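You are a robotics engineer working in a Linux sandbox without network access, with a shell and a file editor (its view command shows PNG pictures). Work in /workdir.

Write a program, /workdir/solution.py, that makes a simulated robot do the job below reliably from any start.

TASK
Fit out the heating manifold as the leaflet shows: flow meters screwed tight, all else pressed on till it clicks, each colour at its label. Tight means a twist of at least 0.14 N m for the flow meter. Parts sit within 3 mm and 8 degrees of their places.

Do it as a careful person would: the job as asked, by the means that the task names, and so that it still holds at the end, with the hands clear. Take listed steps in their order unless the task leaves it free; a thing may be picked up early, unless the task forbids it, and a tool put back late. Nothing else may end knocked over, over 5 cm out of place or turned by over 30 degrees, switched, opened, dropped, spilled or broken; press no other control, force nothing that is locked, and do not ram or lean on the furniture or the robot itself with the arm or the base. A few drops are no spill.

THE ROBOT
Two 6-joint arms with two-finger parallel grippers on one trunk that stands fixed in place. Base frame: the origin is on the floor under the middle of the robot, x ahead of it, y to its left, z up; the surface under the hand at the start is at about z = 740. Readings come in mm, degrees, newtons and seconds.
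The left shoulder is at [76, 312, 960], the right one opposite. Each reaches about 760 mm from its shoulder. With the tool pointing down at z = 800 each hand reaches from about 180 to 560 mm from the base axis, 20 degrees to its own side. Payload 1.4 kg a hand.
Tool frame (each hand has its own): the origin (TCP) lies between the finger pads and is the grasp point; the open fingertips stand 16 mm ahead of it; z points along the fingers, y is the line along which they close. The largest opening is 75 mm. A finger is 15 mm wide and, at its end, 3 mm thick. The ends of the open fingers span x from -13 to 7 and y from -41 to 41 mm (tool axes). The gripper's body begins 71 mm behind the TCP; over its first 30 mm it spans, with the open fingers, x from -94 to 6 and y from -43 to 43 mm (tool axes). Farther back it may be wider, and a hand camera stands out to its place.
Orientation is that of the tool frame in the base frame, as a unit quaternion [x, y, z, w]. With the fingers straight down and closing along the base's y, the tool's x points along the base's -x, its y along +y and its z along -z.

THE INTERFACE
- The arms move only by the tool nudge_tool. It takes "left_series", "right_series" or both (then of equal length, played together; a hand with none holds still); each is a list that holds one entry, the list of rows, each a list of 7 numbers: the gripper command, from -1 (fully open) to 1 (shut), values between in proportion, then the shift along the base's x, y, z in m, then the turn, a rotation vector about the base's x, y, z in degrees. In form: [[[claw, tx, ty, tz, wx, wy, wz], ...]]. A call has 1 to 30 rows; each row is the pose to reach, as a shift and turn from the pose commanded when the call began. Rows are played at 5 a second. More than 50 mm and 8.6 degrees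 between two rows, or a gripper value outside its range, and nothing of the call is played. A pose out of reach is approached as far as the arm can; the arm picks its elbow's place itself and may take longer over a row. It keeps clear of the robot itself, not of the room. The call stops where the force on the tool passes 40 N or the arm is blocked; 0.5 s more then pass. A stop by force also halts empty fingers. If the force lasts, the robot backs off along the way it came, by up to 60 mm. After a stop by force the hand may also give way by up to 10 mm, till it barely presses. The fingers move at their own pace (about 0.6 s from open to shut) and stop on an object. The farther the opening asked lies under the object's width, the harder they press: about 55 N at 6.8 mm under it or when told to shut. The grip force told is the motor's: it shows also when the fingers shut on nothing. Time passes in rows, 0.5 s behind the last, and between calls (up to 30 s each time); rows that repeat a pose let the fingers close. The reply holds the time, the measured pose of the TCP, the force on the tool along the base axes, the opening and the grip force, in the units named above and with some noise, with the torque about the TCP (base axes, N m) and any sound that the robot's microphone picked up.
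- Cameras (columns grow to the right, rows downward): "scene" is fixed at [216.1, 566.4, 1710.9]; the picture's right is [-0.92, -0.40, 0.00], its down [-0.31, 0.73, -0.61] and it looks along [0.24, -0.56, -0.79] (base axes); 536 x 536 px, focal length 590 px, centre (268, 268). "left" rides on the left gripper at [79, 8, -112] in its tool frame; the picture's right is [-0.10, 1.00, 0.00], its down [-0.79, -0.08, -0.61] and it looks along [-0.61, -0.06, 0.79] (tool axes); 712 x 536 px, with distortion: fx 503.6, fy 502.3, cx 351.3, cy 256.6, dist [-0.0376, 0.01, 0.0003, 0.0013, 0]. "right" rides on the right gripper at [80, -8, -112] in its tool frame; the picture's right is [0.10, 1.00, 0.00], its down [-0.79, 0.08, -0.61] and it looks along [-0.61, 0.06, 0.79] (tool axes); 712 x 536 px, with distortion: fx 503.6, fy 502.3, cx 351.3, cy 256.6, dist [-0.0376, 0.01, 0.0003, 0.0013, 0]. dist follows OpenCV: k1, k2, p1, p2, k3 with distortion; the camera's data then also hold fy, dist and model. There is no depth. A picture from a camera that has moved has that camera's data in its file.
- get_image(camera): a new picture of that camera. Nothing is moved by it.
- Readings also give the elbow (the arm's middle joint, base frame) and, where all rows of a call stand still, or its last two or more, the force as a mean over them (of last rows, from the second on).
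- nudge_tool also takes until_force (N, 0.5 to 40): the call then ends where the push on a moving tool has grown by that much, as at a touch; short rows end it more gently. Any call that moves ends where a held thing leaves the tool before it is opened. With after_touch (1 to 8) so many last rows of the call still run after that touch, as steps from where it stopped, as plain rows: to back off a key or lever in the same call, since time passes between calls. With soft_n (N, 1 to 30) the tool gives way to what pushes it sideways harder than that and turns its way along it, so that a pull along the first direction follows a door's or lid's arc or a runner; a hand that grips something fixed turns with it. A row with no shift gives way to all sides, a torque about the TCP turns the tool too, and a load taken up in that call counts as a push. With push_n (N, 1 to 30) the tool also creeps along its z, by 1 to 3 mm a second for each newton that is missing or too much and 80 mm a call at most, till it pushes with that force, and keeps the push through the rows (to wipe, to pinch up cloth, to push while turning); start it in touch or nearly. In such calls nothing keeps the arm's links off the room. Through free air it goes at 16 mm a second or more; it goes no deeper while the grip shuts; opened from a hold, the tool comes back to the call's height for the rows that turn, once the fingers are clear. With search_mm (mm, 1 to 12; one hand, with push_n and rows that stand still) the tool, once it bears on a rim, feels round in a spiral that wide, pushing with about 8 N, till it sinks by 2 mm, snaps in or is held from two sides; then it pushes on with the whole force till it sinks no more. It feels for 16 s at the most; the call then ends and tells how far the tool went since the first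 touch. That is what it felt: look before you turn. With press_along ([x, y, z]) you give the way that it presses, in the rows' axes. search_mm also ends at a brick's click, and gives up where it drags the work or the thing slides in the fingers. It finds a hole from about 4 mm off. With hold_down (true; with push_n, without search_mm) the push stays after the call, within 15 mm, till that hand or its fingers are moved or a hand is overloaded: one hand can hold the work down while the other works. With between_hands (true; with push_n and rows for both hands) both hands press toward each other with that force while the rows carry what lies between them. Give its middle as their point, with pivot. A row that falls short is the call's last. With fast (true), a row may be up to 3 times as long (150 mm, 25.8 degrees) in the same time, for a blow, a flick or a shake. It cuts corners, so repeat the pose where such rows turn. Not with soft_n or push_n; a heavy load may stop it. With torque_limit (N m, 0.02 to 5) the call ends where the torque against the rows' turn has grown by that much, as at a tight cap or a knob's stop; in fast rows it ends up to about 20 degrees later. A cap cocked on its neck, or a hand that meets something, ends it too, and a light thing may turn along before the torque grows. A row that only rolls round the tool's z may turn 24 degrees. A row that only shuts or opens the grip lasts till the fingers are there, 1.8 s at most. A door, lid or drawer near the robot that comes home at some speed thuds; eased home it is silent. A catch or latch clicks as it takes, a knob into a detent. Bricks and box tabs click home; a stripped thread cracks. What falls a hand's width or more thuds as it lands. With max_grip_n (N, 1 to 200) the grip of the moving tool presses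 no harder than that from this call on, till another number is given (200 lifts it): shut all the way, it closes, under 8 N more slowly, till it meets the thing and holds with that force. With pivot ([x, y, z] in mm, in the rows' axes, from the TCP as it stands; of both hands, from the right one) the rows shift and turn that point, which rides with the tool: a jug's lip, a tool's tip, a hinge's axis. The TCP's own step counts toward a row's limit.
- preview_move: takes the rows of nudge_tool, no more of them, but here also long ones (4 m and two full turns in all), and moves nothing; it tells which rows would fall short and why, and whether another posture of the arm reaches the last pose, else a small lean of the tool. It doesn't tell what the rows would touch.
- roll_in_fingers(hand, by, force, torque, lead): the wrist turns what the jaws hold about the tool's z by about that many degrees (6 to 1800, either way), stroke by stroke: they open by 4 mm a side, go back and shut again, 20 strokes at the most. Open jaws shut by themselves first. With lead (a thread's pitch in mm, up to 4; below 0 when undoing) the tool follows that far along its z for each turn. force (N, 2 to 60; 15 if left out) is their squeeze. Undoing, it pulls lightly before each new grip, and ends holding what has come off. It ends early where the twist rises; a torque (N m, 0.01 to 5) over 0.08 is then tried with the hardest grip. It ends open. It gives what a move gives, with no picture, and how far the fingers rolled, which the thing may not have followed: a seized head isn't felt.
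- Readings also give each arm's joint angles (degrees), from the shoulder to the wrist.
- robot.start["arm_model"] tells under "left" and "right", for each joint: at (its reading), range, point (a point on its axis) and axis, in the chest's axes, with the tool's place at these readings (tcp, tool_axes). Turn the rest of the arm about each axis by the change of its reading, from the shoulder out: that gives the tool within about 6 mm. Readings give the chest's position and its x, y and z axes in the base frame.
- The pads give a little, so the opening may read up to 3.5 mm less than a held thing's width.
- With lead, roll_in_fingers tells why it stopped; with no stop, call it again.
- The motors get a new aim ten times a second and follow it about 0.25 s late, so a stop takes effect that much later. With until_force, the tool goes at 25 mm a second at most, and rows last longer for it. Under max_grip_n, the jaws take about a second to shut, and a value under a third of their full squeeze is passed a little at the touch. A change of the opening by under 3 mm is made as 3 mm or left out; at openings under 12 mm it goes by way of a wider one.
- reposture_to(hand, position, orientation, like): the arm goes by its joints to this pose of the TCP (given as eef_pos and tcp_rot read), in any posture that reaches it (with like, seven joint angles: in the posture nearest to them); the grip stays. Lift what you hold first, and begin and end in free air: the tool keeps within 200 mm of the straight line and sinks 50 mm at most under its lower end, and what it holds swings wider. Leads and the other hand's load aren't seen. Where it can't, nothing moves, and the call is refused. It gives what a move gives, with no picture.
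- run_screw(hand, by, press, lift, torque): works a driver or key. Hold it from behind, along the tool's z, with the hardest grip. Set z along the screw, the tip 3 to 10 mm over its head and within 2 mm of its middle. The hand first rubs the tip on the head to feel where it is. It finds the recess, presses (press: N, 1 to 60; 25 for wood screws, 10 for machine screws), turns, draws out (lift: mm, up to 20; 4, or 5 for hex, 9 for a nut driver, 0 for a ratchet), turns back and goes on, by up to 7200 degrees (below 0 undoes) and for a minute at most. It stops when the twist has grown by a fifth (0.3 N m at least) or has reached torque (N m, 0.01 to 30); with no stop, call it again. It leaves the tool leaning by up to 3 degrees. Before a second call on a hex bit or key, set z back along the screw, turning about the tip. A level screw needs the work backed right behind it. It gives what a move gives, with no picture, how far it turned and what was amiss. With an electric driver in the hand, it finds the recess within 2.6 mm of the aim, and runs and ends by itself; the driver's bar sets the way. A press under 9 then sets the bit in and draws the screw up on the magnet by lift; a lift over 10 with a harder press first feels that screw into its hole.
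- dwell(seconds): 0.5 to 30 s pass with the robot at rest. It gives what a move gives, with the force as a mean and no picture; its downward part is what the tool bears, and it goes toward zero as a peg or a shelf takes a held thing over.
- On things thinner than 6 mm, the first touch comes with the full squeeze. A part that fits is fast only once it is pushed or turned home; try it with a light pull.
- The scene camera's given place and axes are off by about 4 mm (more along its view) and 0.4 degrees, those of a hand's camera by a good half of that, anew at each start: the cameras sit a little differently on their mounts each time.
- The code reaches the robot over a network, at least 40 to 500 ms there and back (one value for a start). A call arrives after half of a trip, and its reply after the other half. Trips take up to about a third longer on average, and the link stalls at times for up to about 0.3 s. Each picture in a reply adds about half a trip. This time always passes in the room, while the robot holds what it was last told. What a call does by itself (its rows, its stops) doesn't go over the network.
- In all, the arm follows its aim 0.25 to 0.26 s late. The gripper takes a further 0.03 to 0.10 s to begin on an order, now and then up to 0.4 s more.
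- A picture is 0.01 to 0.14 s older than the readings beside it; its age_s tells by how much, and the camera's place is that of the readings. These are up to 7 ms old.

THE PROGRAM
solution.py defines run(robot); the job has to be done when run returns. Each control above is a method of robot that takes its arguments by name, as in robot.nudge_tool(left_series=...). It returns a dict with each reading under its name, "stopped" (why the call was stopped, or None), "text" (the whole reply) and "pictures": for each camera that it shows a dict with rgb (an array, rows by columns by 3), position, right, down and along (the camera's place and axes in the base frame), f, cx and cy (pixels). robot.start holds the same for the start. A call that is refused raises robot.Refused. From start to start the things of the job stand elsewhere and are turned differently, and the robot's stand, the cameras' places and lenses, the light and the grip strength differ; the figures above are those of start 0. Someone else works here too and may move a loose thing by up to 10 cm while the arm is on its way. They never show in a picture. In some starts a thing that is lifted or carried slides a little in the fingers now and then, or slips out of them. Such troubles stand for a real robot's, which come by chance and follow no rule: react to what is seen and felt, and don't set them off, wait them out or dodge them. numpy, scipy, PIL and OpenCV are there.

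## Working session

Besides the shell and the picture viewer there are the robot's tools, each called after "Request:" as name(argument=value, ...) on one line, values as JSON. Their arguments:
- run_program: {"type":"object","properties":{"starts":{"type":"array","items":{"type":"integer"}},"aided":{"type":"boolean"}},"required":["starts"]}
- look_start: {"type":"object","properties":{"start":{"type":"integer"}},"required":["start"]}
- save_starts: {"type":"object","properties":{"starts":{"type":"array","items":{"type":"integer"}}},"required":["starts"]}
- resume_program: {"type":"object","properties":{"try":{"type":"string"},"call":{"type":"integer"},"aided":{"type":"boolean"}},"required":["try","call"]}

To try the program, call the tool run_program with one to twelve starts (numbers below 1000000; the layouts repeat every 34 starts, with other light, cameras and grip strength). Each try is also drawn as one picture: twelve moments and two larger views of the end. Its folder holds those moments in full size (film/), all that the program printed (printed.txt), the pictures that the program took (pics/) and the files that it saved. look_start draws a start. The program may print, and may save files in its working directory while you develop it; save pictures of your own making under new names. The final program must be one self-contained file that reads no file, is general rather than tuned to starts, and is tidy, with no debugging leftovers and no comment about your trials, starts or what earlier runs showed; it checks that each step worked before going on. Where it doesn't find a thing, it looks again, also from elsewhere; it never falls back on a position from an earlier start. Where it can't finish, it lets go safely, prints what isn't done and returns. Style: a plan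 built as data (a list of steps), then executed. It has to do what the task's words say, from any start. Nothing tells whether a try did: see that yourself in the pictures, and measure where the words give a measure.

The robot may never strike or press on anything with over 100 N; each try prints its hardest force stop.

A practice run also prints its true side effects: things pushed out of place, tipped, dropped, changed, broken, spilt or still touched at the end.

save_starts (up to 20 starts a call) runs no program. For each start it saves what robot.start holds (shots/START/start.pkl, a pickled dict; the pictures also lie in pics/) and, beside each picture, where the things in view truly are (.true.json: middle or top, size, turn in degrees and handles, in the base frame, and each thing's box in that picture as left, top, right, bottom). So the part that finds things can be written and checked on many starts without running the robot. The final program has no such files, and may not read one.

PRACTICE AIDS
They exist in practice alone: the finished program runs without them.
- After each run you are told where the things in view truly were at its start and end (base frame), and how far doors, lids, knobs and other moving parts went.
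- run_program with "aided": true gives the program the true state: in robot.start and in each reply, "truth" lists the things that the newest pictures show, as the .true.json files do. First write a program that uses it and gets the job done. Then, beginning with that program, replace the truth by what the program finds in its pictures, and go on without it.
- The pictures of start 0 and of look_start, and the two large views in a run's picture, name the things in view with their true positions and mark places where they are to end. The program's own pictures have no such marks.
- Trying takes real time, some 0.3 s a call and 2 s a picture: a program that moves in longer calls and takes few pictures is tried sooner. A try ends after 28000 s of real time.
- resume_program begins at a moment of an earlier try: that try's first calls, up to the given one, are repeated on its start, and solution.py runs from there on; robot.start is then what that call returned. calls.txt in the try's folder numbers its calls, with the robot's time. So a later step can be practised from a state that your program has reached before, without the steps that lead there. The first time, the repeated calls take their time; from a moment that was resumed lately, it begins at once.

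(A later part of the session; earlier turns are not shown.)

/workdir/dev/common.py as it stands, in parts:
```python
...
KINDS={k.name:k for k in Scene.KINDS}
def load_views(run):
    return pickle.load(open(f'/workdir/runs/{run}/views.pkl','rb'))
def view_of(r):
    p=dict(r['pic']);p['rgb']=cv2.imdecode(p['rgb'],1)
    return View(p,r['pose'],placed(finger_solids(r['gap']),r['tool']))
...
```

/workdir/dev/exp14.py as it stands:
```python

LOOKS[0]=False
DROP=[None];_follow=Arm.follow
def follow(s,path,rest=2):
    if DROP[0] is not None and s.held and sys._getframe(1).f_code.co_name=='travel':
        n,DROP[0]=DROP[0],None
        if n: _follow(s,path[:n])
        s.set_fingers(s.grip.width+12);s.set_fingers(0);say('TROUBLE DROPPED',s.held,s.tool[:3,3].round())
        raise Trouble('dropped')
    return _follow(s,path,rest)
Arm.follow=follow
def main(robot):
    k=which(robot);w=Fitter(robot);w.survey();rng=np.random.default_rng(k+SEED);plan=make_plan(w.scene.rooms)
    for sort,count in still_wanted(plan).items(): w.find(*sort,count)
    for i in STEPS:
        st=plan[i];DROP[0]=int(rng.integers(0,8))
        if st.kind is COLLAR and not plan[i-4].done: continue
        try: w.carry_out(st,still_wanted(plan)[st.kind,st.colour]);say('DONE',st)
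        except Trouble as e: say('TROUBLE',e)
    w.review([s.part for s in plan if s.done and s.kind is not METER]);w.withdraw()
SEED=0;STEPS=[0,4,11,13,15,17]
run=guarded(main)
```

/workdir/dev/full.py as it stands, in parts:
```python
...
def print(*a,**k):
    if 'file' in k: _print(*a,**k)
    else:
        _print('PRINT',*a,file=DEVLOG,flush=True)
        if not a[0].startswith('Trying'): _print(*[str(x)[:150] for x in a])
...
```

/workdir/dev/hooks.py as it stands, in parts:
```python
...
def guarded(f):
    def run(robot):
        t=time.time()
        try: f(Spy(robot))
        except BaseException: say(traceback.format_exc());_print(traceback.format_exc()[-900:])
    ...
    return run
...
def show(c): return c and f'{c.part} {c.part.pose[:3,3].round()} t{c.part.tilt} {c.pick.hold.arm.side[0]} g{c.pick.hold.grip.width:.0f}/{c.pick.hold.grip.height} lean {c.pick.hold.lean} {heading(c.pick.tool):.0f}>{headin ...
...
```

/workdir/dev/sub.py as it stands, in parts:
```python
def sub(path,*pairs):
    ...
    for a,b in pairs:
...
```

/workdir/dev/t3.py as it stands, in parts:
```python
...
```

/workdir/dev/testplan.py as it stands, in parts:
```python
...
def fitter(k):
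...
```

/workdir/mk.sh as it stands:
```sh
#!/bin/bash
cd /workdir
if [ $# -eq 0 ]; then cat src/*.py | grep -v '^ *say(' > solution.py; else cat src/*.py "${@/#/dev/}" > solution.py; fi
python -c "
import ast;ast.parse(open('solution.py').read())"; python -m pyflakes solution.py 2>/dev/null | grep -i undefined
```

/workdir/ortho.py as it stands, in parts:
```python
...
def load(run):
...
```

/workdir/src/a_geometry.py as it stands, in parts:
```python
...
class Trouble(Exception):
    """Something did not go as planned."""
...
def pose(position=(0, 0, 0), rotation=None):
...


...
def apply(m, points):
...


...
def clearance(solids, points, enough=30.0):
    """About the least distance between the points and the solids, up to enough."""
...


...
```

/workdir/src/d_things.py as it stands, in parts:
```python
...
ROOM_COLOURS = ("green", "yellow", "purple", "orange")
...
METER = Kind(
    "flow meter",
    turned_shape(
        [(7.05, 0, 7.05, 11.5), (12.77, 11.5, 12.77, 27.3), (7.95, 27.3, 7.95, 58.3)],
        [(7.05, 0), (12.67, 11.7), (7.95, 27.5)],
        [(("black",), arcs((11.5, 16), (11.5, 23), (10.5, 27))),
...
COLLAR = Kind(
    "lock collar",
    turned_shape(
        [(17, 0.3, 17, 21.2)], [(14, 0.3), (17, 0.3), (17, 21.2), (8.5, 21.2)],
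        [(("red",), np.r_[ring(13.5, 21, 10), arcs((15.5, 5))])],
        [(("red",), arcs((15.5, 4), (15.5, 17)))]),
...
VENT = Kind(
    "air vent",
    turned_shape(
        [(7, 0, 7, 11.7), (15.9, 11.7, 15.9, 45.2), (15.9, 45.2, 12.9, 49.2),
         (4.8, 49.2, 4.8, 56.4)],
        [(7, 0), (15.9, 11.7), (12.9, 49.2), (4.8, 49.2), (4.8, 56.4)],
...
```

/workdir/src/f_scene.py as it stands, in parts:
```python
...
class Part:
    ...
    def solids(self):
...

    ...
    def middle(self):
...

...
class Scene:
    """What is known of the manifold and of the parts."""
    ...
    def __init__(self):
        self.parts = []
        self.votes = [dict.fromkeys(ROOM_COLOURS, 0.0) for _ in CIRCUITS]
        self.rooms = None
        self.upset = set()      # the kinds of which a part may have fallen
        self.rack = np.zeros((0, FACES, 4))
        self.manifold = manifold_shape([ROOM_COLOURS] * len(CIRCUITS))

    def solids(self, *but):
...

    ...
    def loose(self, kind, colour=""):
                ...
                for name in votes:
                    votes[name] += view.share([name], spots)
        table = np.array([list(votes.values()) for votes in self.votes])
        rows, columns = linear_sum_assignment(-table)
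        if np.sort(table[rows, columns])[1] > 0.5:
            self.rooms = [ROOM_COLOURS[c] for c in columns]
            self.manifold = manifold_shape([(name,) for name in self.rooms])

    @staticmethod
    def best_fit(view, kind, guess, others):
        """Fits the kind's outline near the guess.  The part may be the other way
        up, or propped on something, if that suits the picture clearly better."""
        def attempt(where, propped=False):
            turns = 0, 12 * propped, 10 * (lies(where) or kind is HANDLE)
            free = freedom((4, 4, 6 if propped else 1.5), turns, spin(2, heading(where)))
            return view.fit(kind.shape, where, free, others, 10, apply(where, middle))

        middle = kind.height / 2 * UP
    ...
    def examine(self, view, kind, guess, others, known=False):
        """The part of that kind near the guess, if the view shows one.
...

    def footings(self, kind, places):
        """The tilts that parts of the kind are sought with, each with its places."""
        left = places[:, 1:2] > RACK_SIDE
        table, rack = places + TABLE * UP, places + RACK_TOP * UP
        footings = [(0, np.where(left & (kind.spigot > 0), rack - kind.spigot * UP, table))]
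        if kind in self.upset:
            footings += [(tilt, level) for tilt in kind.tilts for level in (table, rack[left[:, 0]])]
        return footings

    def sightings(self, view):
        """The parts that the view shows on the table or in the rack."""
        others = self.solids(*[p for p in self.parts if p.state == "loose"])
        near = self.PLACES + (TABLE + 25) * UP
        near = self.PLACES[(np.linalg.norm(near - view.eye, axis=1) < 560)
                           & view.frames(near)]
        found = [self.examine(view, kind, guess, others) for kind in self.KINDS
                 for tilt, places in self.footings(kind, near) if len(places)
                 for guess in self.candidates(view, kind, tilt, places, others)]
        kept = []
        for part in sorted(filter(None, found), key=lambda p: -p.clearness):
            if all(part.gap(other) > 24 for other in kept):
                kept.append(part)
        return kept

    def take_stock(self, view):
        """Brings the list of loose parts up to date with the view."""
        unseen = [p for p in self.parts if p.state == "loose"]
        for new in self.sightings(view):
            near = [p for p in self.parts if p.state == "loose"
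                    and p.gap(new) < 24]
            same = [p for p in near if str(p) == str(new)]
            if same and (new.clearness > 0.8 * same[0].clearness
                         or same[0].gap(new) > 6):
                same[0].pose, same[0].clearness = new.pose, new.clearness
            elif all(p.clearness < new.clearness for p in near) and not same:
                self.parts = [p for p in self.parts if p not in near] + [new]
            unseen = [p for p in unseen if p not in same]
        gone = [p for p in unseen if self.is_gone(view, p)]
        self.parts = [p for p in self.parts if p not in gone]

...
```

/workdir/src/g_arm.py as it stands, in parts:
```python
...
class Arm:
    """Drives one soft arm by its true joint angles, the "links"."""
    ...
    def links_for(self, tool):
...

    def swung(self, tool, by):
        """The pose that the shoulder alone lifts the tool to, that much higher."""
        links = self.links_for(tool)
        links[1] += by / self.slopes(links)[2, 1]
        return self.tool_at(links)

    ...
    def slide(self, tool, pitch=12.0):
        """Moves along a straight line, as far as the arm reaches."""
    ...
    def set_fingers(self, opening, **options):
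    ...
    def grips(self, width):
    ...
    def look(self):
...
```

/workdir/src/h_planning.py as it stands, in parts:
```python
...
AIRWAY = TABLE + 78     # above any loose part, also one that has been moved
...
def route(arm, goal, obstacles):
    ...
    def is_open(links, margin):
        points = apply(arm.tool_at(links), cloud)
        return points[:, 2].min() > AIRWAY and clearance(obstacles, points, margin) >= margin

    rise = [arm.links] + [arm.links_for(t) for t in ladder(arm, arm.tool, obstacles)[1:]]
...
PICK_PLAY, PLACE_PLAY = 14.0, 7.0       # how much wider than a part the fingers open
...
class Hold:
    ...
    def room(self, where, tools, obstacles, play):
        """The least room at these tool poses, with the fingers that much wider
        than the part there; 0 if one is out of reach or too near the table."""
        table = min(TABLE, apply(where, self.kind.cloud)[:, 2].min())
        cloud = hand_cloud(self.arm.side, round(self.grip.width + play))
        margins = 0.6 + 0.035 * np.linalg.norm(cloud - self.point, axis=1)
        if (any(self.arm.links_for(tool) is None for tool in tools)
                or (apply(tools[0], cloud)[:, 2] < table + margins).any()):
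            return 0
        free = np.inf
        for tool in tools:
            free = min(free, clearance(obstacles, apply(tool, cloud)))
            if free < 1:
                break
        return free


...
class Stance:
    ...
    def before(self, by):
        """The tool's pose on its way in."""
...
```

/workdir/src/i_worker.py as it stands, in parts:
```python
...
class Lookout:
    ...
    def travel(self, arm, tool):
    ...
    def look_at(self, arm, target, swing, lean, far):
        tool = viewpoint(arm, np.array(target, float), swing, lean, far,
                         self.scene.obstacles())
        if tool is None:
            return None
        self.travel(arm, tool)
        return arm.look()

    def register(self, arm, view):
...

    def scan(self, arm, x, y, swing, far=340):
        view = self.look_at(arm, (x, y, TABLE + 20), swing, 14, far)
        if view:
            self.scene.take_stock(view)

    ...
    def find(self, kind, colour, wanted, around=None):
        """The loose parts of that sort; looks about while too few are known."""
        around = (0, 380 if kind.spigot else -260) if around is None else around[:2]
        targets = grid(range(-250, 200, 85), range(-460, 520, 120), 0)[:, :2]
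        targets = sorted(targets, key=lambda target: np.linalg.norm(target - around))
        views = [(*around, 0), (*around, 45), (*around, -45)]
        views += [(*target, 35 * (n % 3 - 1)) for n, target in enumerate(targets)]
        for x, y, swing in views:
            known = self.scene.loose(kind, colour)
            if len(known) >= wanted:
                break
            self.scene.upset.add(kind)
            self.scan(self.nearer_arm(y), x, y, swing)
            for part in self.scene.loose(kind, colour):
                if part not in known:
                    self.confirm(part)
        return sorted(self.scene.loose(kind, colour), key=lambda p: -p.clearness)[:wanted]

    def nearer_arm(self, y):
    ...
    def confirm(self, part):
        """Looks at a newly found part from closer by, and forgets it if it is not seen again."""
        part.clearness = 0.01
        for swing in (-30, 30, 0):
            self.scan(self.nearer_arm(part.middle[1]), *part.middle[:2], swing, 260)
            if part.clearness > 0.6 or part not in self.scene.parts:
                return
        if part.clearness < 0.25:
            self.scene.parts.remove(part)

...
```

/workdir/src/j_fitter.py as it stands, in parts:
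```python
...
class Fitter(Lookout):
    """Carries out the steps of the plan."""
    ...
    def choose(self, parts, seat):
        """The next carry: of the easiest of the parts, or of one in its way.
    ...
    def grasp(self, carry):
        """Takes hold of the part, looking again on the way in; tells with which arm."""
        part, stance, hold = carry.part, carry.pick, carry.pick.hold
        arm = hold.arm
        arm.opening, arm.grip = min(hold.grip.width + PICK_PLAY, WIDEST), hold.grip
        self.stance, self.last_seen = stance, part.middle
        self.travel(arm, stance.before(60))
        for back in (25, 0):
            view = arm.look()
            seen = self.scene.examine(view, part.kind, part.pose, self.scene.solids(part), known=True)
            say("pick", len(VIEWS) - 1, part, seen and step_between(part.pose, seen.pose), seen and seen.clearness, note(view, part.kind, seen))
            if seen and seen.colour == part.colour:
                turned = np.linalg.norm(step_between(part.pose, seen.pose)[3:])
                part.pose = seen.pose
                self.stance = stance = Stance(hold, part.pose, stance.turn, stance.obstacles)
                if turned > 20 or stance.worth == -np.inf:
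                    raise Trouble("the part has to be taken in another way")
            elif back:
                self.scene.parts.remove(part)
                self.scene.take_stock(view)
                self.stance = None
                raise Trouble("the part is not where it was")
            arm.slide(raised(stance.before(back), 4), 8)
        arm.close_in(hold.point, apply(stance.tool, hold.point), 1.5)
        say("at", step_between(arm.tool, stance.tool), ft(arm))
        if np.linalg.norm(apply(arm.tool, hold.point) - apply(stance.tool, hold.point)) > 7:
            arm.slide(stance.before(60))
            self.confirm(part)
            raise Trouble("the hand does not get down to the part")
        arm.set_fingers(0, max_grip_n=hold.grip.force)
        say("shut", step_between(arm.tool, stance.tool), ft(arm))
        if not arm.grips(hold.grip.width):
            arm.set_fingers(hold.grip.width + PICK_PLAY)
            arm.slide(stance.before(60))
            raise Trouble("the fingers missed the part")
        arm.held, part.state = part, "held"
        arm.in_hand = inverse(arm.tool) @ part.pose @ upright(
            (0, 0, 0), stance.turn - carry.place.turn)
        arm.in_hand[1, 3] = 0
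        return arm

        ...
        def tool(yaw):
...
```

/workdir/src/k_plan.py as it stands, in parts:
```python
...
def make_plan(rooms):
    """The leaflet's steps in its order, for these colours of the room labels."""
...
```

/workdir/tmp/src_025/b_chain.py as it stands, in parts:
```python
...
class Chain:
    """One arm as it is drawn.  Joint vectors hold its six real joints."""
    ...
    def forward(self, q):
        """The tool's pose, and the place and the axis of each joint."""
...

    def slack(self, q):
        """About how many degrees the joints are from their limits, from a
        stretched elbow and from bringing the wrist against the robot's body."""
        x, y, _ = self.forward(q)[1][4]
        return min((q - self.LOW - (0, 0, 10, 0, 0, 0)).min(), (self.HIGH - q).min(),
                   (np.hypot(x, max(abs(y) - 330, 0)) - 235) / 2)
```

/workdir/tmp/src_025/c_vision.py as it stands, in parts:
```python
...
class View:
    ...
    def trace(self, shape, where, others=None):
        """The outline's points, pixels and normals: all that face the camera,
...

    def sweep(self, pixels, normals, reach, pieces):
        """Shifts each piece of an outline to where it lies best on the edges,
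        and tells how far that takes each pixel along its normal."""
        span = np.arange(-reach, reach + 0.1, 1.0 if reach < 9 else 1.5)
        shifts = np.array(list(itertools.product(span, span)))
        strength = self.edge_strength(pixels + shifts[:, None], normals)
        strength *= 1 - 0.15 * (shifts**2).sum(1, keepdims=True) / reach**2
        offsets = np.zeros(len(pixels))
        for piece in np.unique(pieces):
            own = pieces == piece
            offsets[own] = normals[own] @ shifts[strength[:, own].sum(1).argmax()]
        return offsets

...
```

```bash
cd /workdir/dev && cat > t33.py <<'E'
from common import *
from scipy.optimize import minimize
R=np.load('/workdir/tmp/prev.npy');hit=R[:,0]>=0;Q=R[:,14:];c=Chain('right')
Ts=np.array([c.tool(q) for q in Q]);W=np.array([c.forward(q)[1][3] for q in Q])*(1,-1,1)
def pt(p): return (Ts[:,:3,:3]@np.array(p)+Ts[:,:3,3])*(1,-1,1)
def d(p,x0,z0,y0,y1): return np.sqrt((p[:,0]-x0)**2+(p[:,1]-np.clip(p[:,1],y0,y1))**2+np.maximum(p[:,2]-z0,0)**2)
def cl(v):
    return np.stack([d(pt((v[0],0,v[1])),v[2],v[3],-v[4],v[4])-v[5],d(pt((v[6],-9,v[7])),v[8],v[9],300,300)-v[10],d(pt((-44,0,v[11])),v[12],v[13],300,300)-v[14]])
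def loss(v,s): return np.logaddexp(0,np.where(hit,1,-1)*np.clip(cl(v).min(0)/s,-8,8)).sum()
v=np.array([-44,-130,30,850,330,218,87,-123,60,960,80,-100,60,960,130.])
for s in (12,6,4): v=minimize(loss,v,args=(s,),method='Powell').x
m=cl(v).min(0);print(v.round(),'missed',(hit&(m>0)).sum(),'false',(~hit&(m<0)).sum(),[int((cl(v).argmin(0)[m<0]==k).sum()) for k in range(3)])
for t in (0,5,10,20,30,50): print(t,(hit&(m>t)).sum(),(~hit&(m<t)).sum())
np.set_printoptions(precision=0)
for i in np.where(hit&(m>15))[0][:25]: print(round(m[i]),R[i,0],Q[i],R[i,10:13],R[i,1:4])
E
python t33.py
```

```text
[ -34.00 -126.00  139.00  897.00  391.00  101.00   71.00 -141.00   55.00  971.00   93.00  -81.00   20.00  845.00  227.00] missed 69 false 66 [416, 108, 33]
0 69 66
5 46 111
10 36 168
20 13 305
30 3 443
50 1 779
19 29.0 [ 53.   5. 130.  30.  57. -62.] [198.  24. 863.] [276. 144. 912.]
17 114.0 [ 56. -47. 158.   9. 102.   7.] [231.  98. 956.] [126. 206. 938.]
23 17.0 [-47.   7. 131.  57.  83.  24.] [196. 389. 860.] [ 173.  347. 1003.]
51 23.0 [-38.  15. 145.  -6.  83. -14.] [295. 474. 768.] [169. 430. 840.]
27 8.0 [ -9.  12. 150.  11.  86. -31.] [250. 343. 759.] [158. 389. 870.]
21 41.0 [ 28.   3. 160. -19. 104.  18.] [312. 198. 791.] [168. 219. 833.]
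20 9.0 [ 65.  20. 120.   2. 131.  41.] [317. -45. 865.] [170. -10. 868.]
19 49.0 [-14.   8. 167. -33.  82. -11.] [311. 344. 769.] [166. 353. 809.]
21 20.0 [ 18.  10. 152.   9.  99.  45.] [255. 231. 760.] [152. 187. 861.]
19 73.0 [ 59. -35. 148.  68. 155.  90.] [234. 269. 954.] [102. 200. 926.]
17 17.0 [-49.  -3. 159. -21.  77. -12.] [275. 506. 824.] [143. 435. 847.]
36 45.0 [ 62.  53.  79.  43. 102.  65.] [ 273. -108.  756.] [ 159. -105.  855.]
27 25.0 [-43.   4. 158. -27.  92.   2.] [282. 517. 809.] [173. 415. 833.]
19 44.0 [ 31.  14. 149.   9. 114.  69.] [276. 201. 759.] [169. 126. 834.]
22 99.0 [ 43.  24. 149. -20. 128.  51.] [324. 157. 751.] [179. 120. 775.]
16 37.0 [ 36.  -4. 140.  44.  51. -91.] [194. 118. 858.] [287. 230. 899.]
15 25.0 [ 55.  19. 115.  62.  93. -11.] [199. 135. 863.] [ 188.  183. 1006.]
26 161.0 [ 77. -27. 148.  31. 136.  52.] [202. 106. 921.] [ 57. 147. 926.]
31 7.0 [64. 38. 80. 68. 86. 32.] [187. -43. 873.] [ 131.    2. 1007.]
23 10.0 [63. 34. 89. 62. 88. 17.] [197. -13. 861.] [151.  48. 992.]
18 21.0 [ 53.  13. 120.  51.  83.  60.] [173.  56. 863.] [102.  56. 996.]
28 144.0 [ 73. -29. 146.  50. 135.  71.] [194. 157. 914.] [ 44. 157. 936.]
16 160.0 [ 93. -29. 147.  63. 152.  91.] [179. 161. 937.] [ 29. 176. 918.]
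15 51.0 [ 61.  33. 115.   4. 101.  19.] [283. -64. 779.] [181.  30. 839.]
30 6.0 [ 34.   9. 143.  17. 114.  65.] [289. 184. 790.] [173. 118. 862.]
```

```bash
cd /workdir/dev && cat > t33.py <<'E'
from common import *
R=np.load('/workdir/tmp/prev.npy');hit=R[:,0]>=0;Q=R[:,14:];c=Chain('right');old=R[:,13]
Ts=np.array([c.tool(q) for q in Q])
def pt(p): return (Ts[:,:3,:3]@np.array(p)+Ts[:,:3,3])*(1,-1,1)
def d(p,x0,z0,y0,y1): return np.sqrt((p[:,0]-x0)**2+(p[:,1]-np.clip(p[:,1],y0,y1))**2+np.maximum(p[:,2]-z0,0)**2)
for rA,rB,zB in ((218,80,960),(230,90,960),(240,95,970),(250,100,970),(240,105,970)):
    m=np.minimum(d(pt((-44,0,-130)),30,850,-340,340)-rA,d(pt((87,0,-123)),60,zB,300,300)-rB)
    print(rA,rB,[(t,int((hit&(m>t)).sum()),int((hit&(m>t)&(old>3)).sum()),int((~hit&(m<t)&(old>3)).sum())) for t in (0,6,16)],(hit&(old>3)).sum())
m=np.minimum(d(pt((-44,0,-130)),30,850,-340,340)-230,d(pt((87,0,-123)),60,960,300,300)-90)
np.set_printoptions(precision=0)
for i in np.where(hit&(m>0)&(old>3))[0][:25]: print(round(m[i]),round(old[i]),R[i,0],Q[i],R[i,10:13],R[i,1:4],pt((-44,0,-130))[i])
E
python t33.py; cat testplan.py | head -40
```

```text
218 80 [(0, 94, 30, 5), (6, 64, 23, 16), (16, 36, 20, 48)] 39
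230 90 [(0, 45, 20, 30), (6, 31, 19, 53), (16, 9, 7, 99)] 39
240 95 [(0, 21, 13, 66), (6, 9, 7, 94), (16, 4, 4, 167)] 39
250 100 [(0, 7, 6, 117), (6, 4, 4, 162), (16, 1, 1, 245)] 39
240 105 [(0, 20, 13, 72), (6, 9, 7, 108), (16, 4, 4, 174)] 39
12 9 14.0 [-51.   5. 142.  30.  94.  53.] [214. 448. 806.] [229. 352. 922.] [205. 480. 940.]
9 4 55.0 [-42.  15. 163. -42.  90.   0.] [278. 496. 768.] [162. 404. 796.] [235. 457. 892.]
28 16 17.0 [-47.   7. 131.  57.  83.  24.] [196. 389. 860.] [ 173.  347. 1003.] [220. 466. 971.]
55 30 23.0 [-38.  15. 145.  -6.  83. -14.] [295. 474. 768.] [169. 430. 840.] [279. 467. 904.]
19 18 8.0 [ -9.  12. 150.  11.  86. -31.] [250. 343. 759.] [158. 389. 870.] [276. 333. 893.]
16 4 41.0 [ 28.   3. 160. -19. 104.  18.] [312. 198. 791.] [168. 219. 833.] [266. 202. 920.]
8 3 49.0 [-14.   8. 167. -33.  82. -11.] [311. 344. 769.] [166. 353. 809.] [264. 344. 897.]
13 13 20.0 [ 18.  10. 152.   9.  99.  45.] [255. 231. 760.] [152. 187. 861.] [268. 237. 897.]
8 6 24.0 [-41.   6. 155.  -4.  81. -21.] [249. 448. 774.] [122. 417. 849.] [235. 444. 910.]
29 21 45.0 [ 62.  53.  79.  43. 102.  65.] [ 273. -108.  756.] [ 159. -105.  855.] [ 285. -107.  893.]
4 5 29.0 [-53.   4. 142.  36.  89.  43.] [200. 430. 816.] [200. 346. 942.] [194. 478. 944.]
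31 10 25.0 [-43.   4. 158. -27.  92.   2.] [282. 517. 809.] [173. 415. 833.] [240. 472. 931.]
10 6 16.0 [-33.   1. 156.  -3.  96.  13.] [255. 438. 785.] [159. 346. 857.] [243. 425. 921.]
9 9 44.0 [ 31.  14. 149.   9. 114.  69.] [276. 201. 759.] [169. 126. 834.] [264. 192. 896.]
14 5 31.0 [-47.   5. 157. -18.  84.  -8.] [257. 495. 786.] [138. 416. 835.] [225. 471. 917.]
15 16 26.0 [61. 45. 81. 65. 76. 52.] [175. -59. 832.] [132. -45. 977.] [256. -70. 942.]
25 4 7.0 [64. 38. 80. 68. 86. 32.] [187. -43. 873.] [ 131.    2. 1007.] [239. -75. 996.]
8 5 51.0 [ 61.  33. 115.   4. 101.  19.] [283. -64. 779.] [181.  30. 839.] [260. -45. 913.]
10 15 10.0 [-32.  11. 139.  45.  82.  27.] [205. 340. 818.] [174. 304. 962.] [245. 411. 929.]
26 13 6.0 [ 34.   9. 143.  17. 114.  65.] [289. 184. 790.] [173. 118. 862.] [274. 175. 926.]
from common import *
from t3 import truth_world
import time
say=lambda *a:None
_h=open('/workdir/dev/hooks.py').read();exec(_h[_h.index('def show(c)'):_h.index('def rel')])
class Fake:
    def __init__(s,k): s.start=pickle.load(open(f'/workdir/shots/{k}/start.pkl','rb'))
def fitter(k):
    w=Fitter(Fake(k));sc=w.scene
    for a in w.arms: a.calibration.root=pose(a.chain.root-(534.6,-77.3-90*(k==31),0))
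    cols={HEAD:list(ROOM_COLOURS),GAUGE:['red','blue'],HANDLE:['red','blue']}
    T=sorted(truth_world(k),key=lambda t:t[1][0]);rng=np.random.default_rng(k);rng.shuffle(cols[HEAD])
    for kind,c,yaw in T: sc.parts.append(Part(kind,cols[kind].pop(0) if kind in cols else '',upright((*c[:2],RACK_TOP-kind.spigot if kind.spigot else TABLE),yaw)))
    sc.outline_rack();return w
def world(k): w=fitter(k);return w.arms,w.scene
def put(arm,links):
    arm.q=arm.aim=links-arm.calibration.errors(links,np.zeros(6))
def dry(w,st,log):
    sc=w.scene
    for n in range(7):
        t=time.time()
        try: c=w.choose(sc.loose(st.kind,st.colour),st.seat)
        except Trouble as e: log('  NOWAY',st,[p.pose[:2,3].round() for p in sc.loose(st.kind,st.colour)]);sc.parts.remove(sc.loose(st.kind,st.colour)[0]);return
        p=c.part;b=c.place.where;arm=c.pick.hold.arm;bad=''
        put(arm,Arm.PARKED);arm.opening=arm.gap=c.pick.hold.grip.width+14
        try:
            R=route(arm,c.pick.before(60),sc.obstacles());m=room(arm,map(arm.tool_at,R),sc.obstacles());arm.held=p;p.state='held';arm.in_hand=inverse(c.place.tool)@b;arm.opening=0;arm.gap=c.pick.hold.grip.width;put(arm,arm.links_for(c.pick.lifted(35)))
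            R=route(arm,arm.tool_for(raised(b,st.kind.rim+30 if b is st.seat else 20)),sc.obstacles());m=min(m,room(arm,map(arm.tool_at,R),sc.obstacles()))
            if m<3: bad=f'TIGHT {m:.0f}'
        except Trouble as e: bad=f'ROUTE {e} {arm.held}'
        log('  ',show(c),f'{time.time()-t:.0f}s',bad)
        arm.held=None;p.state='loose';p.pose=b
        if b is st.seat: p.state='fast';return
    log('  LOOP',st);p.pose,p.state=st.seat,'fast'
if __name__=='__main__':
  for k in map(int,sys.argv[1:]):
    w=fitter(k);print('layout',k)
    for st in make_plan(ROOM_COLOURS): dry(w,st,lambda *a:print(k,*a,flush=True))
```

```bash
cd /workdir/dev && cat t21.py | head -30; cat > t34.py <<'E'
from common import *
from t21 import replay
run=sys.argv[1];V=load_views(run);out=[]
for i in range(int(sys.argv[2]),int(sys.argv[3])):
    r=V[i]
    if r['held'] or r['fits'] or r.get('manifold') is not None: continue
    sc=Scene();sc.parts=[Part(KINDS[k],c,p,s) for k,c,p,s in r['parts'] if s!='held'];sc.upset={METER,VENT};sc.KINDS=(METER,VENT)
    v=view_of(r)
    for p in sc.sightings(v):
        if p.tilt:
            fit=sc.best_fit(v,p.kind,p.pose,sc.solids(*[q for q in sc.parts if q.state=='loose']))
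            out.append((p.kind.name[:4],tuple((p.middle[:2]/30).round().astype(int)*30),i,round(p.clearness,2),round(fit.support,2)))
import collections
G=collections.defaultdict(list)
for k,xy,i,c,s in out: G[k,tuple(map(int,xy))].append(f'{i}:{c}/{s}')
for k,v in sorted(G.items()): print(run[-6:],k,' '.join(v[:8]))
E
(timeout 560 python t34.py 028_start0 27 116 > ../tmp/o0 2>&1; timeout 200 python t34.py 028_start2 27 103 >> ../tmp/o0 2>&1) & timeout 560 python t34.py 028_start1 27 200 > ../tmp/o1 2>&1; wait; cat ../tmp/o0 ../tmp/o1
```

```text
from testplan import *
def replay(run,idx=-1):
    k=int(run.split('start')[1])%34;w=fitter(k);r=load_views(run)[idx];w.scene.parts=[Part(KINDS[n],c,p,s) for n,c,p,s in r['parts']];return w
if __name__=='__main__':
  for s in (34,47,48,56):
    w=replay(f'024_start{s}');P=make_plan(ROOM_COLOURS);sc=w.scene
    for p in sc.parts:
        if p.state=='held': p.state='fast';p.pose=P[6].seat
    print(s,[(str(p)[:9],p.pose[:3,3].round(1)) for p in sc.parts if p.kind is COLLAR],[sum(p.kind is k for p in sc.parts) for k in sc.KINDS])
    p=sc.loose(COLLAR)[0]
    for z in (None,740):
        if z: p.pose[2,3]=z
        try: print(show(w.choose([p],P[7].seat)))
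        except Trouble as e: print(e)
start0 ('air ', (90, -120)) 55:0.17/0.45
start0 ('air ', (120, 450)) 104:0.37/0.45
start0 ('air ', (180, 330)) 73:0.25/0.54
start0 ('air ', (210, 300)) 100:0.26/0.63
start0 ('air ', (210, 330)) 100:0.29/0.67
start0 ('air ', (240, 300)) 100:0.22/0.56 106:0.37/0.63 106:0.27/0.58
start0 ('air ', (300, 300)) 100:0.19/0.46
start0 ('air ', (330, 240)) 105:0.18/0.57
start0 ('flow', (-90, 210)) 99:0.44/0.52
start0 ('flow', (-90, 240)) 98:0.35/0.53
start0 ('flow', (-60, 210)) 27:0.52/0.63 28:0.71/0.58 73:0.44/0.58
start0 ('flow', (300, 270)) 102:0.33/0.45 103:0.29/0.43
start2 ('air ', (30, 300)) 89:0.58/0.41
start2 ('air ', (60, -150)) 40:0.16/0.43
start2 ('air ', (210, 450)) 91:0.28/0.49 93:0.54/0.56 94:0.45/0.54
start2 ('air ', (270, 390)) 89:0.25/0.43
start2 ('flow', (-120, 240)) 27:0.53/0.62 28:0.77/0.63 67:0.49/0.64
start2 ('flow', (-90, 270)) 35:0.23/0.44
start2 ('flow', (90, -120)) 40:0.19/0.42
```

```bash
cd /workdir && cp -r src tmp/src_029 && cd dev && cat > e40.py <<'E'
from sub import *
sub('../src/b_chain.py',
('''    def slack(self, q):
        """About how many degrees the joints are from their limits, from a
        stretched elbow and from bringing the wrist against the robot's body."""
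        x, y, _ = self.forward(q)[1][4]
        return min((q - self.LOW - (0, 0, 10, 0, 0, 0)).min(), (self.HIGH - q).min(),
                   (np.hypot(x, max(abs(y) - 330, 0)) - 235) / 2)
''','''    def body_room(self, q):
        """About how far the hand is from the chest, and its camera from the shoulder."""
        hand, camera = apply(self.tool(q), [(-44, 0, -130), (87, 0, -123)])
        return min(outside(hand, (30, -340, 0), (30, 340, 850)) - 230,
                   outside(camera, self.root * (1, 1, 0), self.root) - 90)

    def slack(self, q):
        """About how many degrees the joints are from their limits, from a
        stretched elbow and from bringing the arm against the robot's body."""
        wrist = outside(self.forward(q)[1][4], (0, -330, 0), (0, 330, np.inf)) - 235
        return min((q - self.LOW - (0, 0, 10, 0, 0, 0)).min(), (self.HIGH - q).min(),
                   wrist / 2, self.body_room(q) / 2)
'''))
sub('../src/g_arm.py',
('''    def swung(self, tool, by):''','''    def reaches(self, tool):
        links = self.links_for(tool)
        return links is not None and self.chain.body_room(links) > 0

    def swung(self, tool, by):'''))
sub('../src/h_planning.py',
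('''        return points[:, 2].min() > AIRWAY and clearance(obstacles, points, margin) >= margin
''','''        return (points[:, 2].min() > AIRWAY and arm.chain.body_room(links) > 0
                and clearance(obstacles, points, margin) >= margin)
'''),
('''        if (any(self.arm.links_for(tool) is None for tool in tools)
''','''        if (not all(map(self.arm.reaches, tools))
'''))
sub('../src/c_vision.py',
('''    def sweep(self, pixels, normals, reach, pieces):''','''    def exposure(self, shape, where, others):
        """The share of the shape's outline that is in view."""
        return len(self.trace(shape, where, others)[0]) / len(self.trace(shape, where)[0])

    def sweep(self, pixels, normals, reach, pieces):'''))
sub('../src/f_scene.py',
('''        self.upset = set()      # the kinds of which a part may have fallen
''',''),
('''    def footings(self, kind, places):''','''    @staticmethod
    def footings(kind, places, fallen):'''),
('''        if kind in self.upset:
''','''        if fallen:
'''),
('''    def sightings(self, view):
        """The parts that the view shows on the table or in the rack."""''','''    def sightings(self, view, sought):
        """The parts that the view shows standing on the table or in the rack,
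        and the fallen ones of the kind that is sought."""'''),
('self.footings(kind, near) if len(places)','self.footings(kind, near, kind is sought) if len(places)'),
('def take_stock(self, view):','def take_stock(self, view, sought):'),
('for new in self.sightings(view):','for new in self.sightings(view, sought):'))
sub('../src/i_worker.py',
('''        if tool is None:
            return None
        self.travel(arm, tool)
        return arm.look()
''','''        if tool is not None:
            with suppress(Trouble):
                self.travel(arm, tool)
                return arm.look()
        return None
'''),
('''    def scan(self, arm, x, y, swing, far=340):''','''    def scan(self, arm, x, y, swing, sought=None, far=340):'''),
('self.scene.take_stock(view)','self.scene.take_stock(view, sought)'),
('''            if len(known) >= wanted:
                break
            self.scene.upset.add(kind)
            self.scan(self.nearer_arm(y), x, y, swing)
''','''            if sum(p.tilt == 0 or p.clearness > 0.5 for p in known) >= wanted:
                break
            self.scan(self.nearer_arm(y), x, y, swing, kind)
'''),
('*part.middle[:2], swing, 260)','*part.middle[:2], swing, part.kind, 260)'))
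sub('../src/j_fitter.py',
('''            view = arm.look()
            seen = self.scene.examine(view, part.kind, part.pose, self.scene.solids(part), known=True)
''','''            view, others = arm.look(), self.scene.solids(part)
            seen = self.scene.examine(view, part.kind, part.pose, others, known=True)
'''),
('''            elif back:
                self.scene.parts.remove(part)
                self.scene.take_stock(view)
''','''            elif back and view.exposure(part.kind.shape, part.pose, others) > 0.5:
                self.scene.parts.remove(part)
                self.scene.take_stock(view, part.kind)
'''),
('''        if np.linalg.norm(apply(arm.tool, hold.point) - apply(stance.tool, hold.point)) > 7:
            arm.slide(stance.before(60))
            self.confirm(part)
            raise Trouble("the hand does not get down to the part")
        arm.set_fingers(0, max_grip_n=hold.grip.force)
''','''        if np.linalg.norm(apply(arm.tool, hold.point) - apply(stance.tool, hold.point)) < 7:
            arm.set_fingers(0, max_grip_n=hold.grip.force)
'''),
('''        if not arm.grips(hold.grip.width):
            arm.set_fingers(hold.grip.width + PICK_PLAY)
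            arm.slide(stance.before(60))
            raise Trouble("the fingers missed the part")
''','''        if not arm.grips(hold.grip.width):
            arm.set_fingers(hold.grip.width + PICK_PLAY)
            arm.slide(stance.before(60))
            self.confirm(part)
            raise Trouble("the fingers do not get hold of the part")
'''))
E
python e40.py; cat ../src/a_geometry.py | sed -n 1,177p
```

```text
"""Fits out the heating manifold as its leaflet shows.

Lengths are in mm, angles in degrees, forces in N and torques in N m.  A pose
is a 4 x 4 matrix.  The "world" is the base frame as the hand cameras find it.
"""
import itertools
from collections import Counter
from contextlib import suppress
from dataclasses import dataclass
from functools import cached_property, lru_cache, partial

import cv2
import numpy as np
from scipy.optimize import least_squares, linear_sum_assignment
from scipy.spatial import ConvexHull
from scipy.spatial.transform import Rotation

TABLE = 740.0
UP = np.array([0.0, 0.0, 1.0])


class Trouble(Exception):
    """Something did not go as planned."""


# ---------------------------------------------------------------- geometry

def spin(axis, angle):
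    """Rotation matrix about the x (0), y (1) or z (2) axis."""
    c, s = np.cos(np.radians(angle)), np.sin(np.radians(angle))
    i, j = (axis + 1) % 3, (axis + 2) % 3
    m = np.eye(3)
    m[i, i], m[i, j], m[j, i], m[j, j] = c, -s, s, c
    return m


def pose(position=(0, 0, 0), rotation=None):
    m = np.eye(4)
    m[:3, 3] = position
    if rotation is not None:
        m[:3, :3] = rotation
    return m


def inverse(m):
    return pose(-m[:3, :3].T @ m[:3, 3], m[:3, :3].T)


def apply(m, points):
    return np.asarray(points, float) @ m[:3, :3].T + m[:3, 3]


def shifted(m, shift):
    return pose(m[:3, 3] + shift, m[:3, :3])


def raised(m, height):
    return shifted(m, height * UP)


def backed(m, by):
    return shifted(m, -by * m[:3, 2])


def turn_matrix(turn):
    return cv2.Rodrigues(np.radians(np.asarray(turn, float)))[0]


def turn_vector(rotation):
    return Rotation.from_matrix(rotation).as_rotvec(degrees=True)


def moved(m, step):
    """The pose shifted by step[:3] and turned about its origin by step[3:]."""
    return pose(m[:3, 3] + step[:3], turn_matrix(step[3:6]) @ m[:3, :3])


def step_between(a, b):
    """The step for which moved(a, step) is b."""
    return np.r_[b[:3, 3] - a[:3, 3], turn_vector(b[:3, :3] @ a[:3, :3].T)]


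def upright(position, yaw=0.0):
    return pose(position, spin(2, yaw))


def yaw_of(m):
    return np.degrees(np.arctan2(m[1, 0], m[0, 0]))


def tilt_of(m):
    return np.degrees(np.arccos(np.clip(m[2, 2], -1, 1)))


def stands(m):
    return tilt_of(m) < 15


def lies(m):
    return 15 <= tilt_of(m) < 165


def heading(m):
    """The yaw of a pose whose y axis is level, however it is pitched."""
    return np.degrees(np.arctan2(-m[0, 1], m[1, 1]))


def wrap(angle, period=360.0):
    return (angle + period / 2) % period - period / 2


def unit(v):
    return v / (np.linalg.norm(v, axis=-1, keepdims=True) + 1e-12)


def hand_axes(yaw, lean):
    """Tool axes: fingers down, closing level, tips leaning ahead along yaw."""
    return spin(2, yaw) @ spin(1, 180 - lean)


def ring(radius, z, count):
    a = np.arange(count) * 2 * np.pi / count
    return np.c_[radius * np.cos(a), radius * np.sin(a), np.full(count, z)]


def grid(xs, ys, zs):
    return np.stack(np.meshgrid(xs, ys, zs), -1).reshape(-1, 3).astype(float)


FACES = 18


def solid(corners):
    """A convex solid, as FACES half-spaces: rows (n, d) with n.x + d <= 0."""
    planes = ConvexHull(np.asarray(corners, float)).equations
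    planes = planes[np.unique(planes.round(4), axis=0, return_index=True)[1]]
    return np.resize(planes, (FACES, 4))


def block(xs, ys, zs):
    return solid(list(itertools.product(xs, ys, zs)))


def frustum(r0, z0, r1, z1):
    return solid(np.r_[ring(r0, z0, FACES - 2), ring(r1, z1, FACES - 2)])


def placed(solids, m):
    return np.asarray(solids) @ inverse(m)


def heights_over(solids, points):
    """Signed distance of each point from each face: solids x faces x points."""
    return solids[..., :3] @ points.T + solids[..., 3:]


def clearance(solids, points, enough=30.0):
    """About the least distance between the points and the solids, up to enough."""
    middle = points.mean(0, keepdims=True)
    reach = np.linalg.norm(points - middle, axis=1).max()
    near = solids[heights_over(solids, middle).max(1)[:, 0] < reach + enough]
    return heights_over(near, points).max(1).min(initial=enough)


def hidden(solids, points, eye, swell=-0.3):
    """Which points lie behind one of the solids, as seen from the eye."""
    if not len(points):
        return np.zeros(0, bool)
    there = heights_over(solids, eye[None]) - swell
    box = np.array(list(itertools.product(*zip(points.min(0), points.max(0)))))
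    between = ~((there > 0) & (heights_over(solids, box) > swell)).all(2).any(1)
    here, there = heights_over(solids[between], points) - swell, there[between]
    crossing = here / (here - there + 1e-9)
    enter = np.where(here > 0, np.where(there > 0, 2.0, crossing), 0.0).max(1)
    leave = np.where((there > 0) & (here <= 0), crossing, 1.0).min(1)
    return (enter < leave).any(0)
Traceback (most recent call last):
  File "/workdir/dev/e40.py", line 2, in <module>
    sub('../src/b_chain.py',
    ~~~^^^^^^^^^^^^^^^^^^^^^
  File "/workdir/dev/sub.py", line 2, in sub
    path='/workdir/'+path;s=open(path).read()
                            ~~~~^^^^^^
FileNotFoundError: [Errno 2] No such file or directory: '/workdir/../src/b_chain.py'
```

```bash
cd /workdir/dev && sed -i "s#'../src/#'src/#" e40.py && cat >> e40.py <<'E'
sub('src/a_geometry.py',('''def hand_axes(yaw, lean):''','''def outside(point, low, high):
    """How far a point lies from the box with these corners."""
    return np.linalg.norm(point - np.clip(point, low, high))


def hand_axes(yaw, lean):'''))
E
python e40.py && grep -n "upset" ../src/*.py *.py | head; cat > t35.py <<'E'
from testplan import *
w=fitter(1);P=make_plan(ROOM_COLOURS);sc=w.scene
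c=w.right.chain
print([round(c.body_room(np.array(q,float))) for q in ([3,-13,141,43,90,10],[50,3,154,-23,94,-1],[59,-1,144,7,123,36],Arm.PARKED)])
p=min(sc.loose(COLLAR),key=lambda p:p.pose[0,3])
for xy in ((-264,-211),(-290,-211),(-310,-211),(-264,-120),(-300,-120),(-300,-300),(-300,-20)):
    p.pose[:2,3]=xy
    for st in (P[4],P[7]):
        try: print(xy,show(w.choose([p],st.seat)))
        except Trouble as e: print(xy,e)
        except AttributeError: print(xy,'none');sc.parts.append(p) if p not in sc.parts else 0
E
time python t35.py
```

```text
e2.py:75:        if kind in self.upset:
e2.py:93:        self.upset = set()      # the kinds of which a part may have fallen
e40.py:43:('''        self.upset = set()      # the kinds of which a part may have fallen
e40.py:47:('''        if kind in self.upset:
e40.py:72:            self.scene.upset.add(kind)
e5.py:26:            self.scene.upset.add(kind)
t17.py:8:        v=view_of(r);sc=Scene();sc.KINDS=(k,);sc.upset={k};t0=time.time();S=sc.sightings(v)
t34.py:7:    sc=Scene();sc.parts=[Part(KINDS[k],c,p,s) for k,c,p,s in r['parts'] if s!='held'];sc.upset={METER,VENT};sc.KINDS=(METER,VENT)
[-4, -7, -9, 153]
(-264, -211) lock collar [-264.00 -211.00  740.00] t0 r g33/13 lean 22 36>38 w -11.1 to [-50.00  82.50] t0
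(-264, -211) lock collar [-264.00 -211.00  740.00] t0 r g33/13 lean 10 28>15 w -3.6 to [-50.00 -82.50] t0
(-290, -211) lock collar [-290.00 -211.00  740.00] t0 l g33/13 lean 46 -107>-38 w -21.2 to [-50.00  82.50] t0
(-290, -211) lock collar [-290.00 -211.00  740.00] t0 r g33/13 lean 10 28>15 w -7.9 to [-50.00 -82.50] t0
(-310, -211) lock collar [-310.00 -211.00  740.00] t0 l g33/13 lean 50 -122>-45 w -19.8 to [-150.00   70.00] t0
(-310, -211) lock collar [-310.00 -211.00  740.00] t0 l g33/13 lean 50 -122>-45 w -19.8 to [-150.00   70.00] t0
(-264, -120) lock collar [-264.00 -120.00  740.00] t0 l g33/13 lean 22 -70>-38 w -9.0 to [-50.00  82.50] t0
(-264, -120) lock collar [-264.00 -120.00  740.00] t0 r g33/13 lean 10 28>15 w -2.7 to [-50.00 -82.50] t0
(-300, -120) lock collar [-300.00 -120.00  740.00] t0 l g33/13 lean 38 -137>-38 w -14.9 to [-50.00  82.50] t0
(-300, -120) lock collar [-300.00 -120.00  740.00] t0 l g33/13 lean 46 -137>-45 w -18.5 to [-50.00 -82.50] t0
(-300, -300) no hand can get at the part
(-300, -300) no hand can get at the part
(-300, -20) lock collar [-300.00  -20.00  740.00] t0 l g33/13 lean 38 -130>-38 w -15.8 to [-50.00  82.50] t0
(-300, -20) lock collar [-300.00  -20.00  740.00] t0 l g33/13 lean 42 -130>-45 w -19.5 to [-50.00 -82.50] t0
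real	0m9.486s
user	0m9.306s
sys	0m0.143s
```

```bash
cd /workdir && sed -e 's/^SEED=0;STEPS=.*/SEED=100;STEPS=[0,1,4,5,10,11,17,16]/' dev/exp14.py > dev/exp16.py && sed -i '$d' dev/exp16.py && cat >> dev/exp16.py <<'E'
_choose=Fitter.choose
def choose(s,parts,seat): return _choose(s,[p for p in parts if p.tilt] or parts,seat)
Fitter.choose=choose
run=guarded(main)
E
tail -8 dev/exp16.py; ./mk.sh hooks.py exp16.py
```

```text
        try: w.carry_out(st,still_wanted(plan)[st.kind,st.colour]);say('DONE',st)
        except Trouble as e: say('TROUBLE',e)
    w.review([s.part for s in plan if s.done and s.kind is not METER]);w.withdraw()
SEED=100;STEPS=[0,1,4,5,10,11,17,16]
_choose=Fitter.choose
def choose(s,parts,seat): return _choose(s,[p for p in parts if p.tilt] or parts,seat)
Fitter.choose=choose
run=guarded(main)
```

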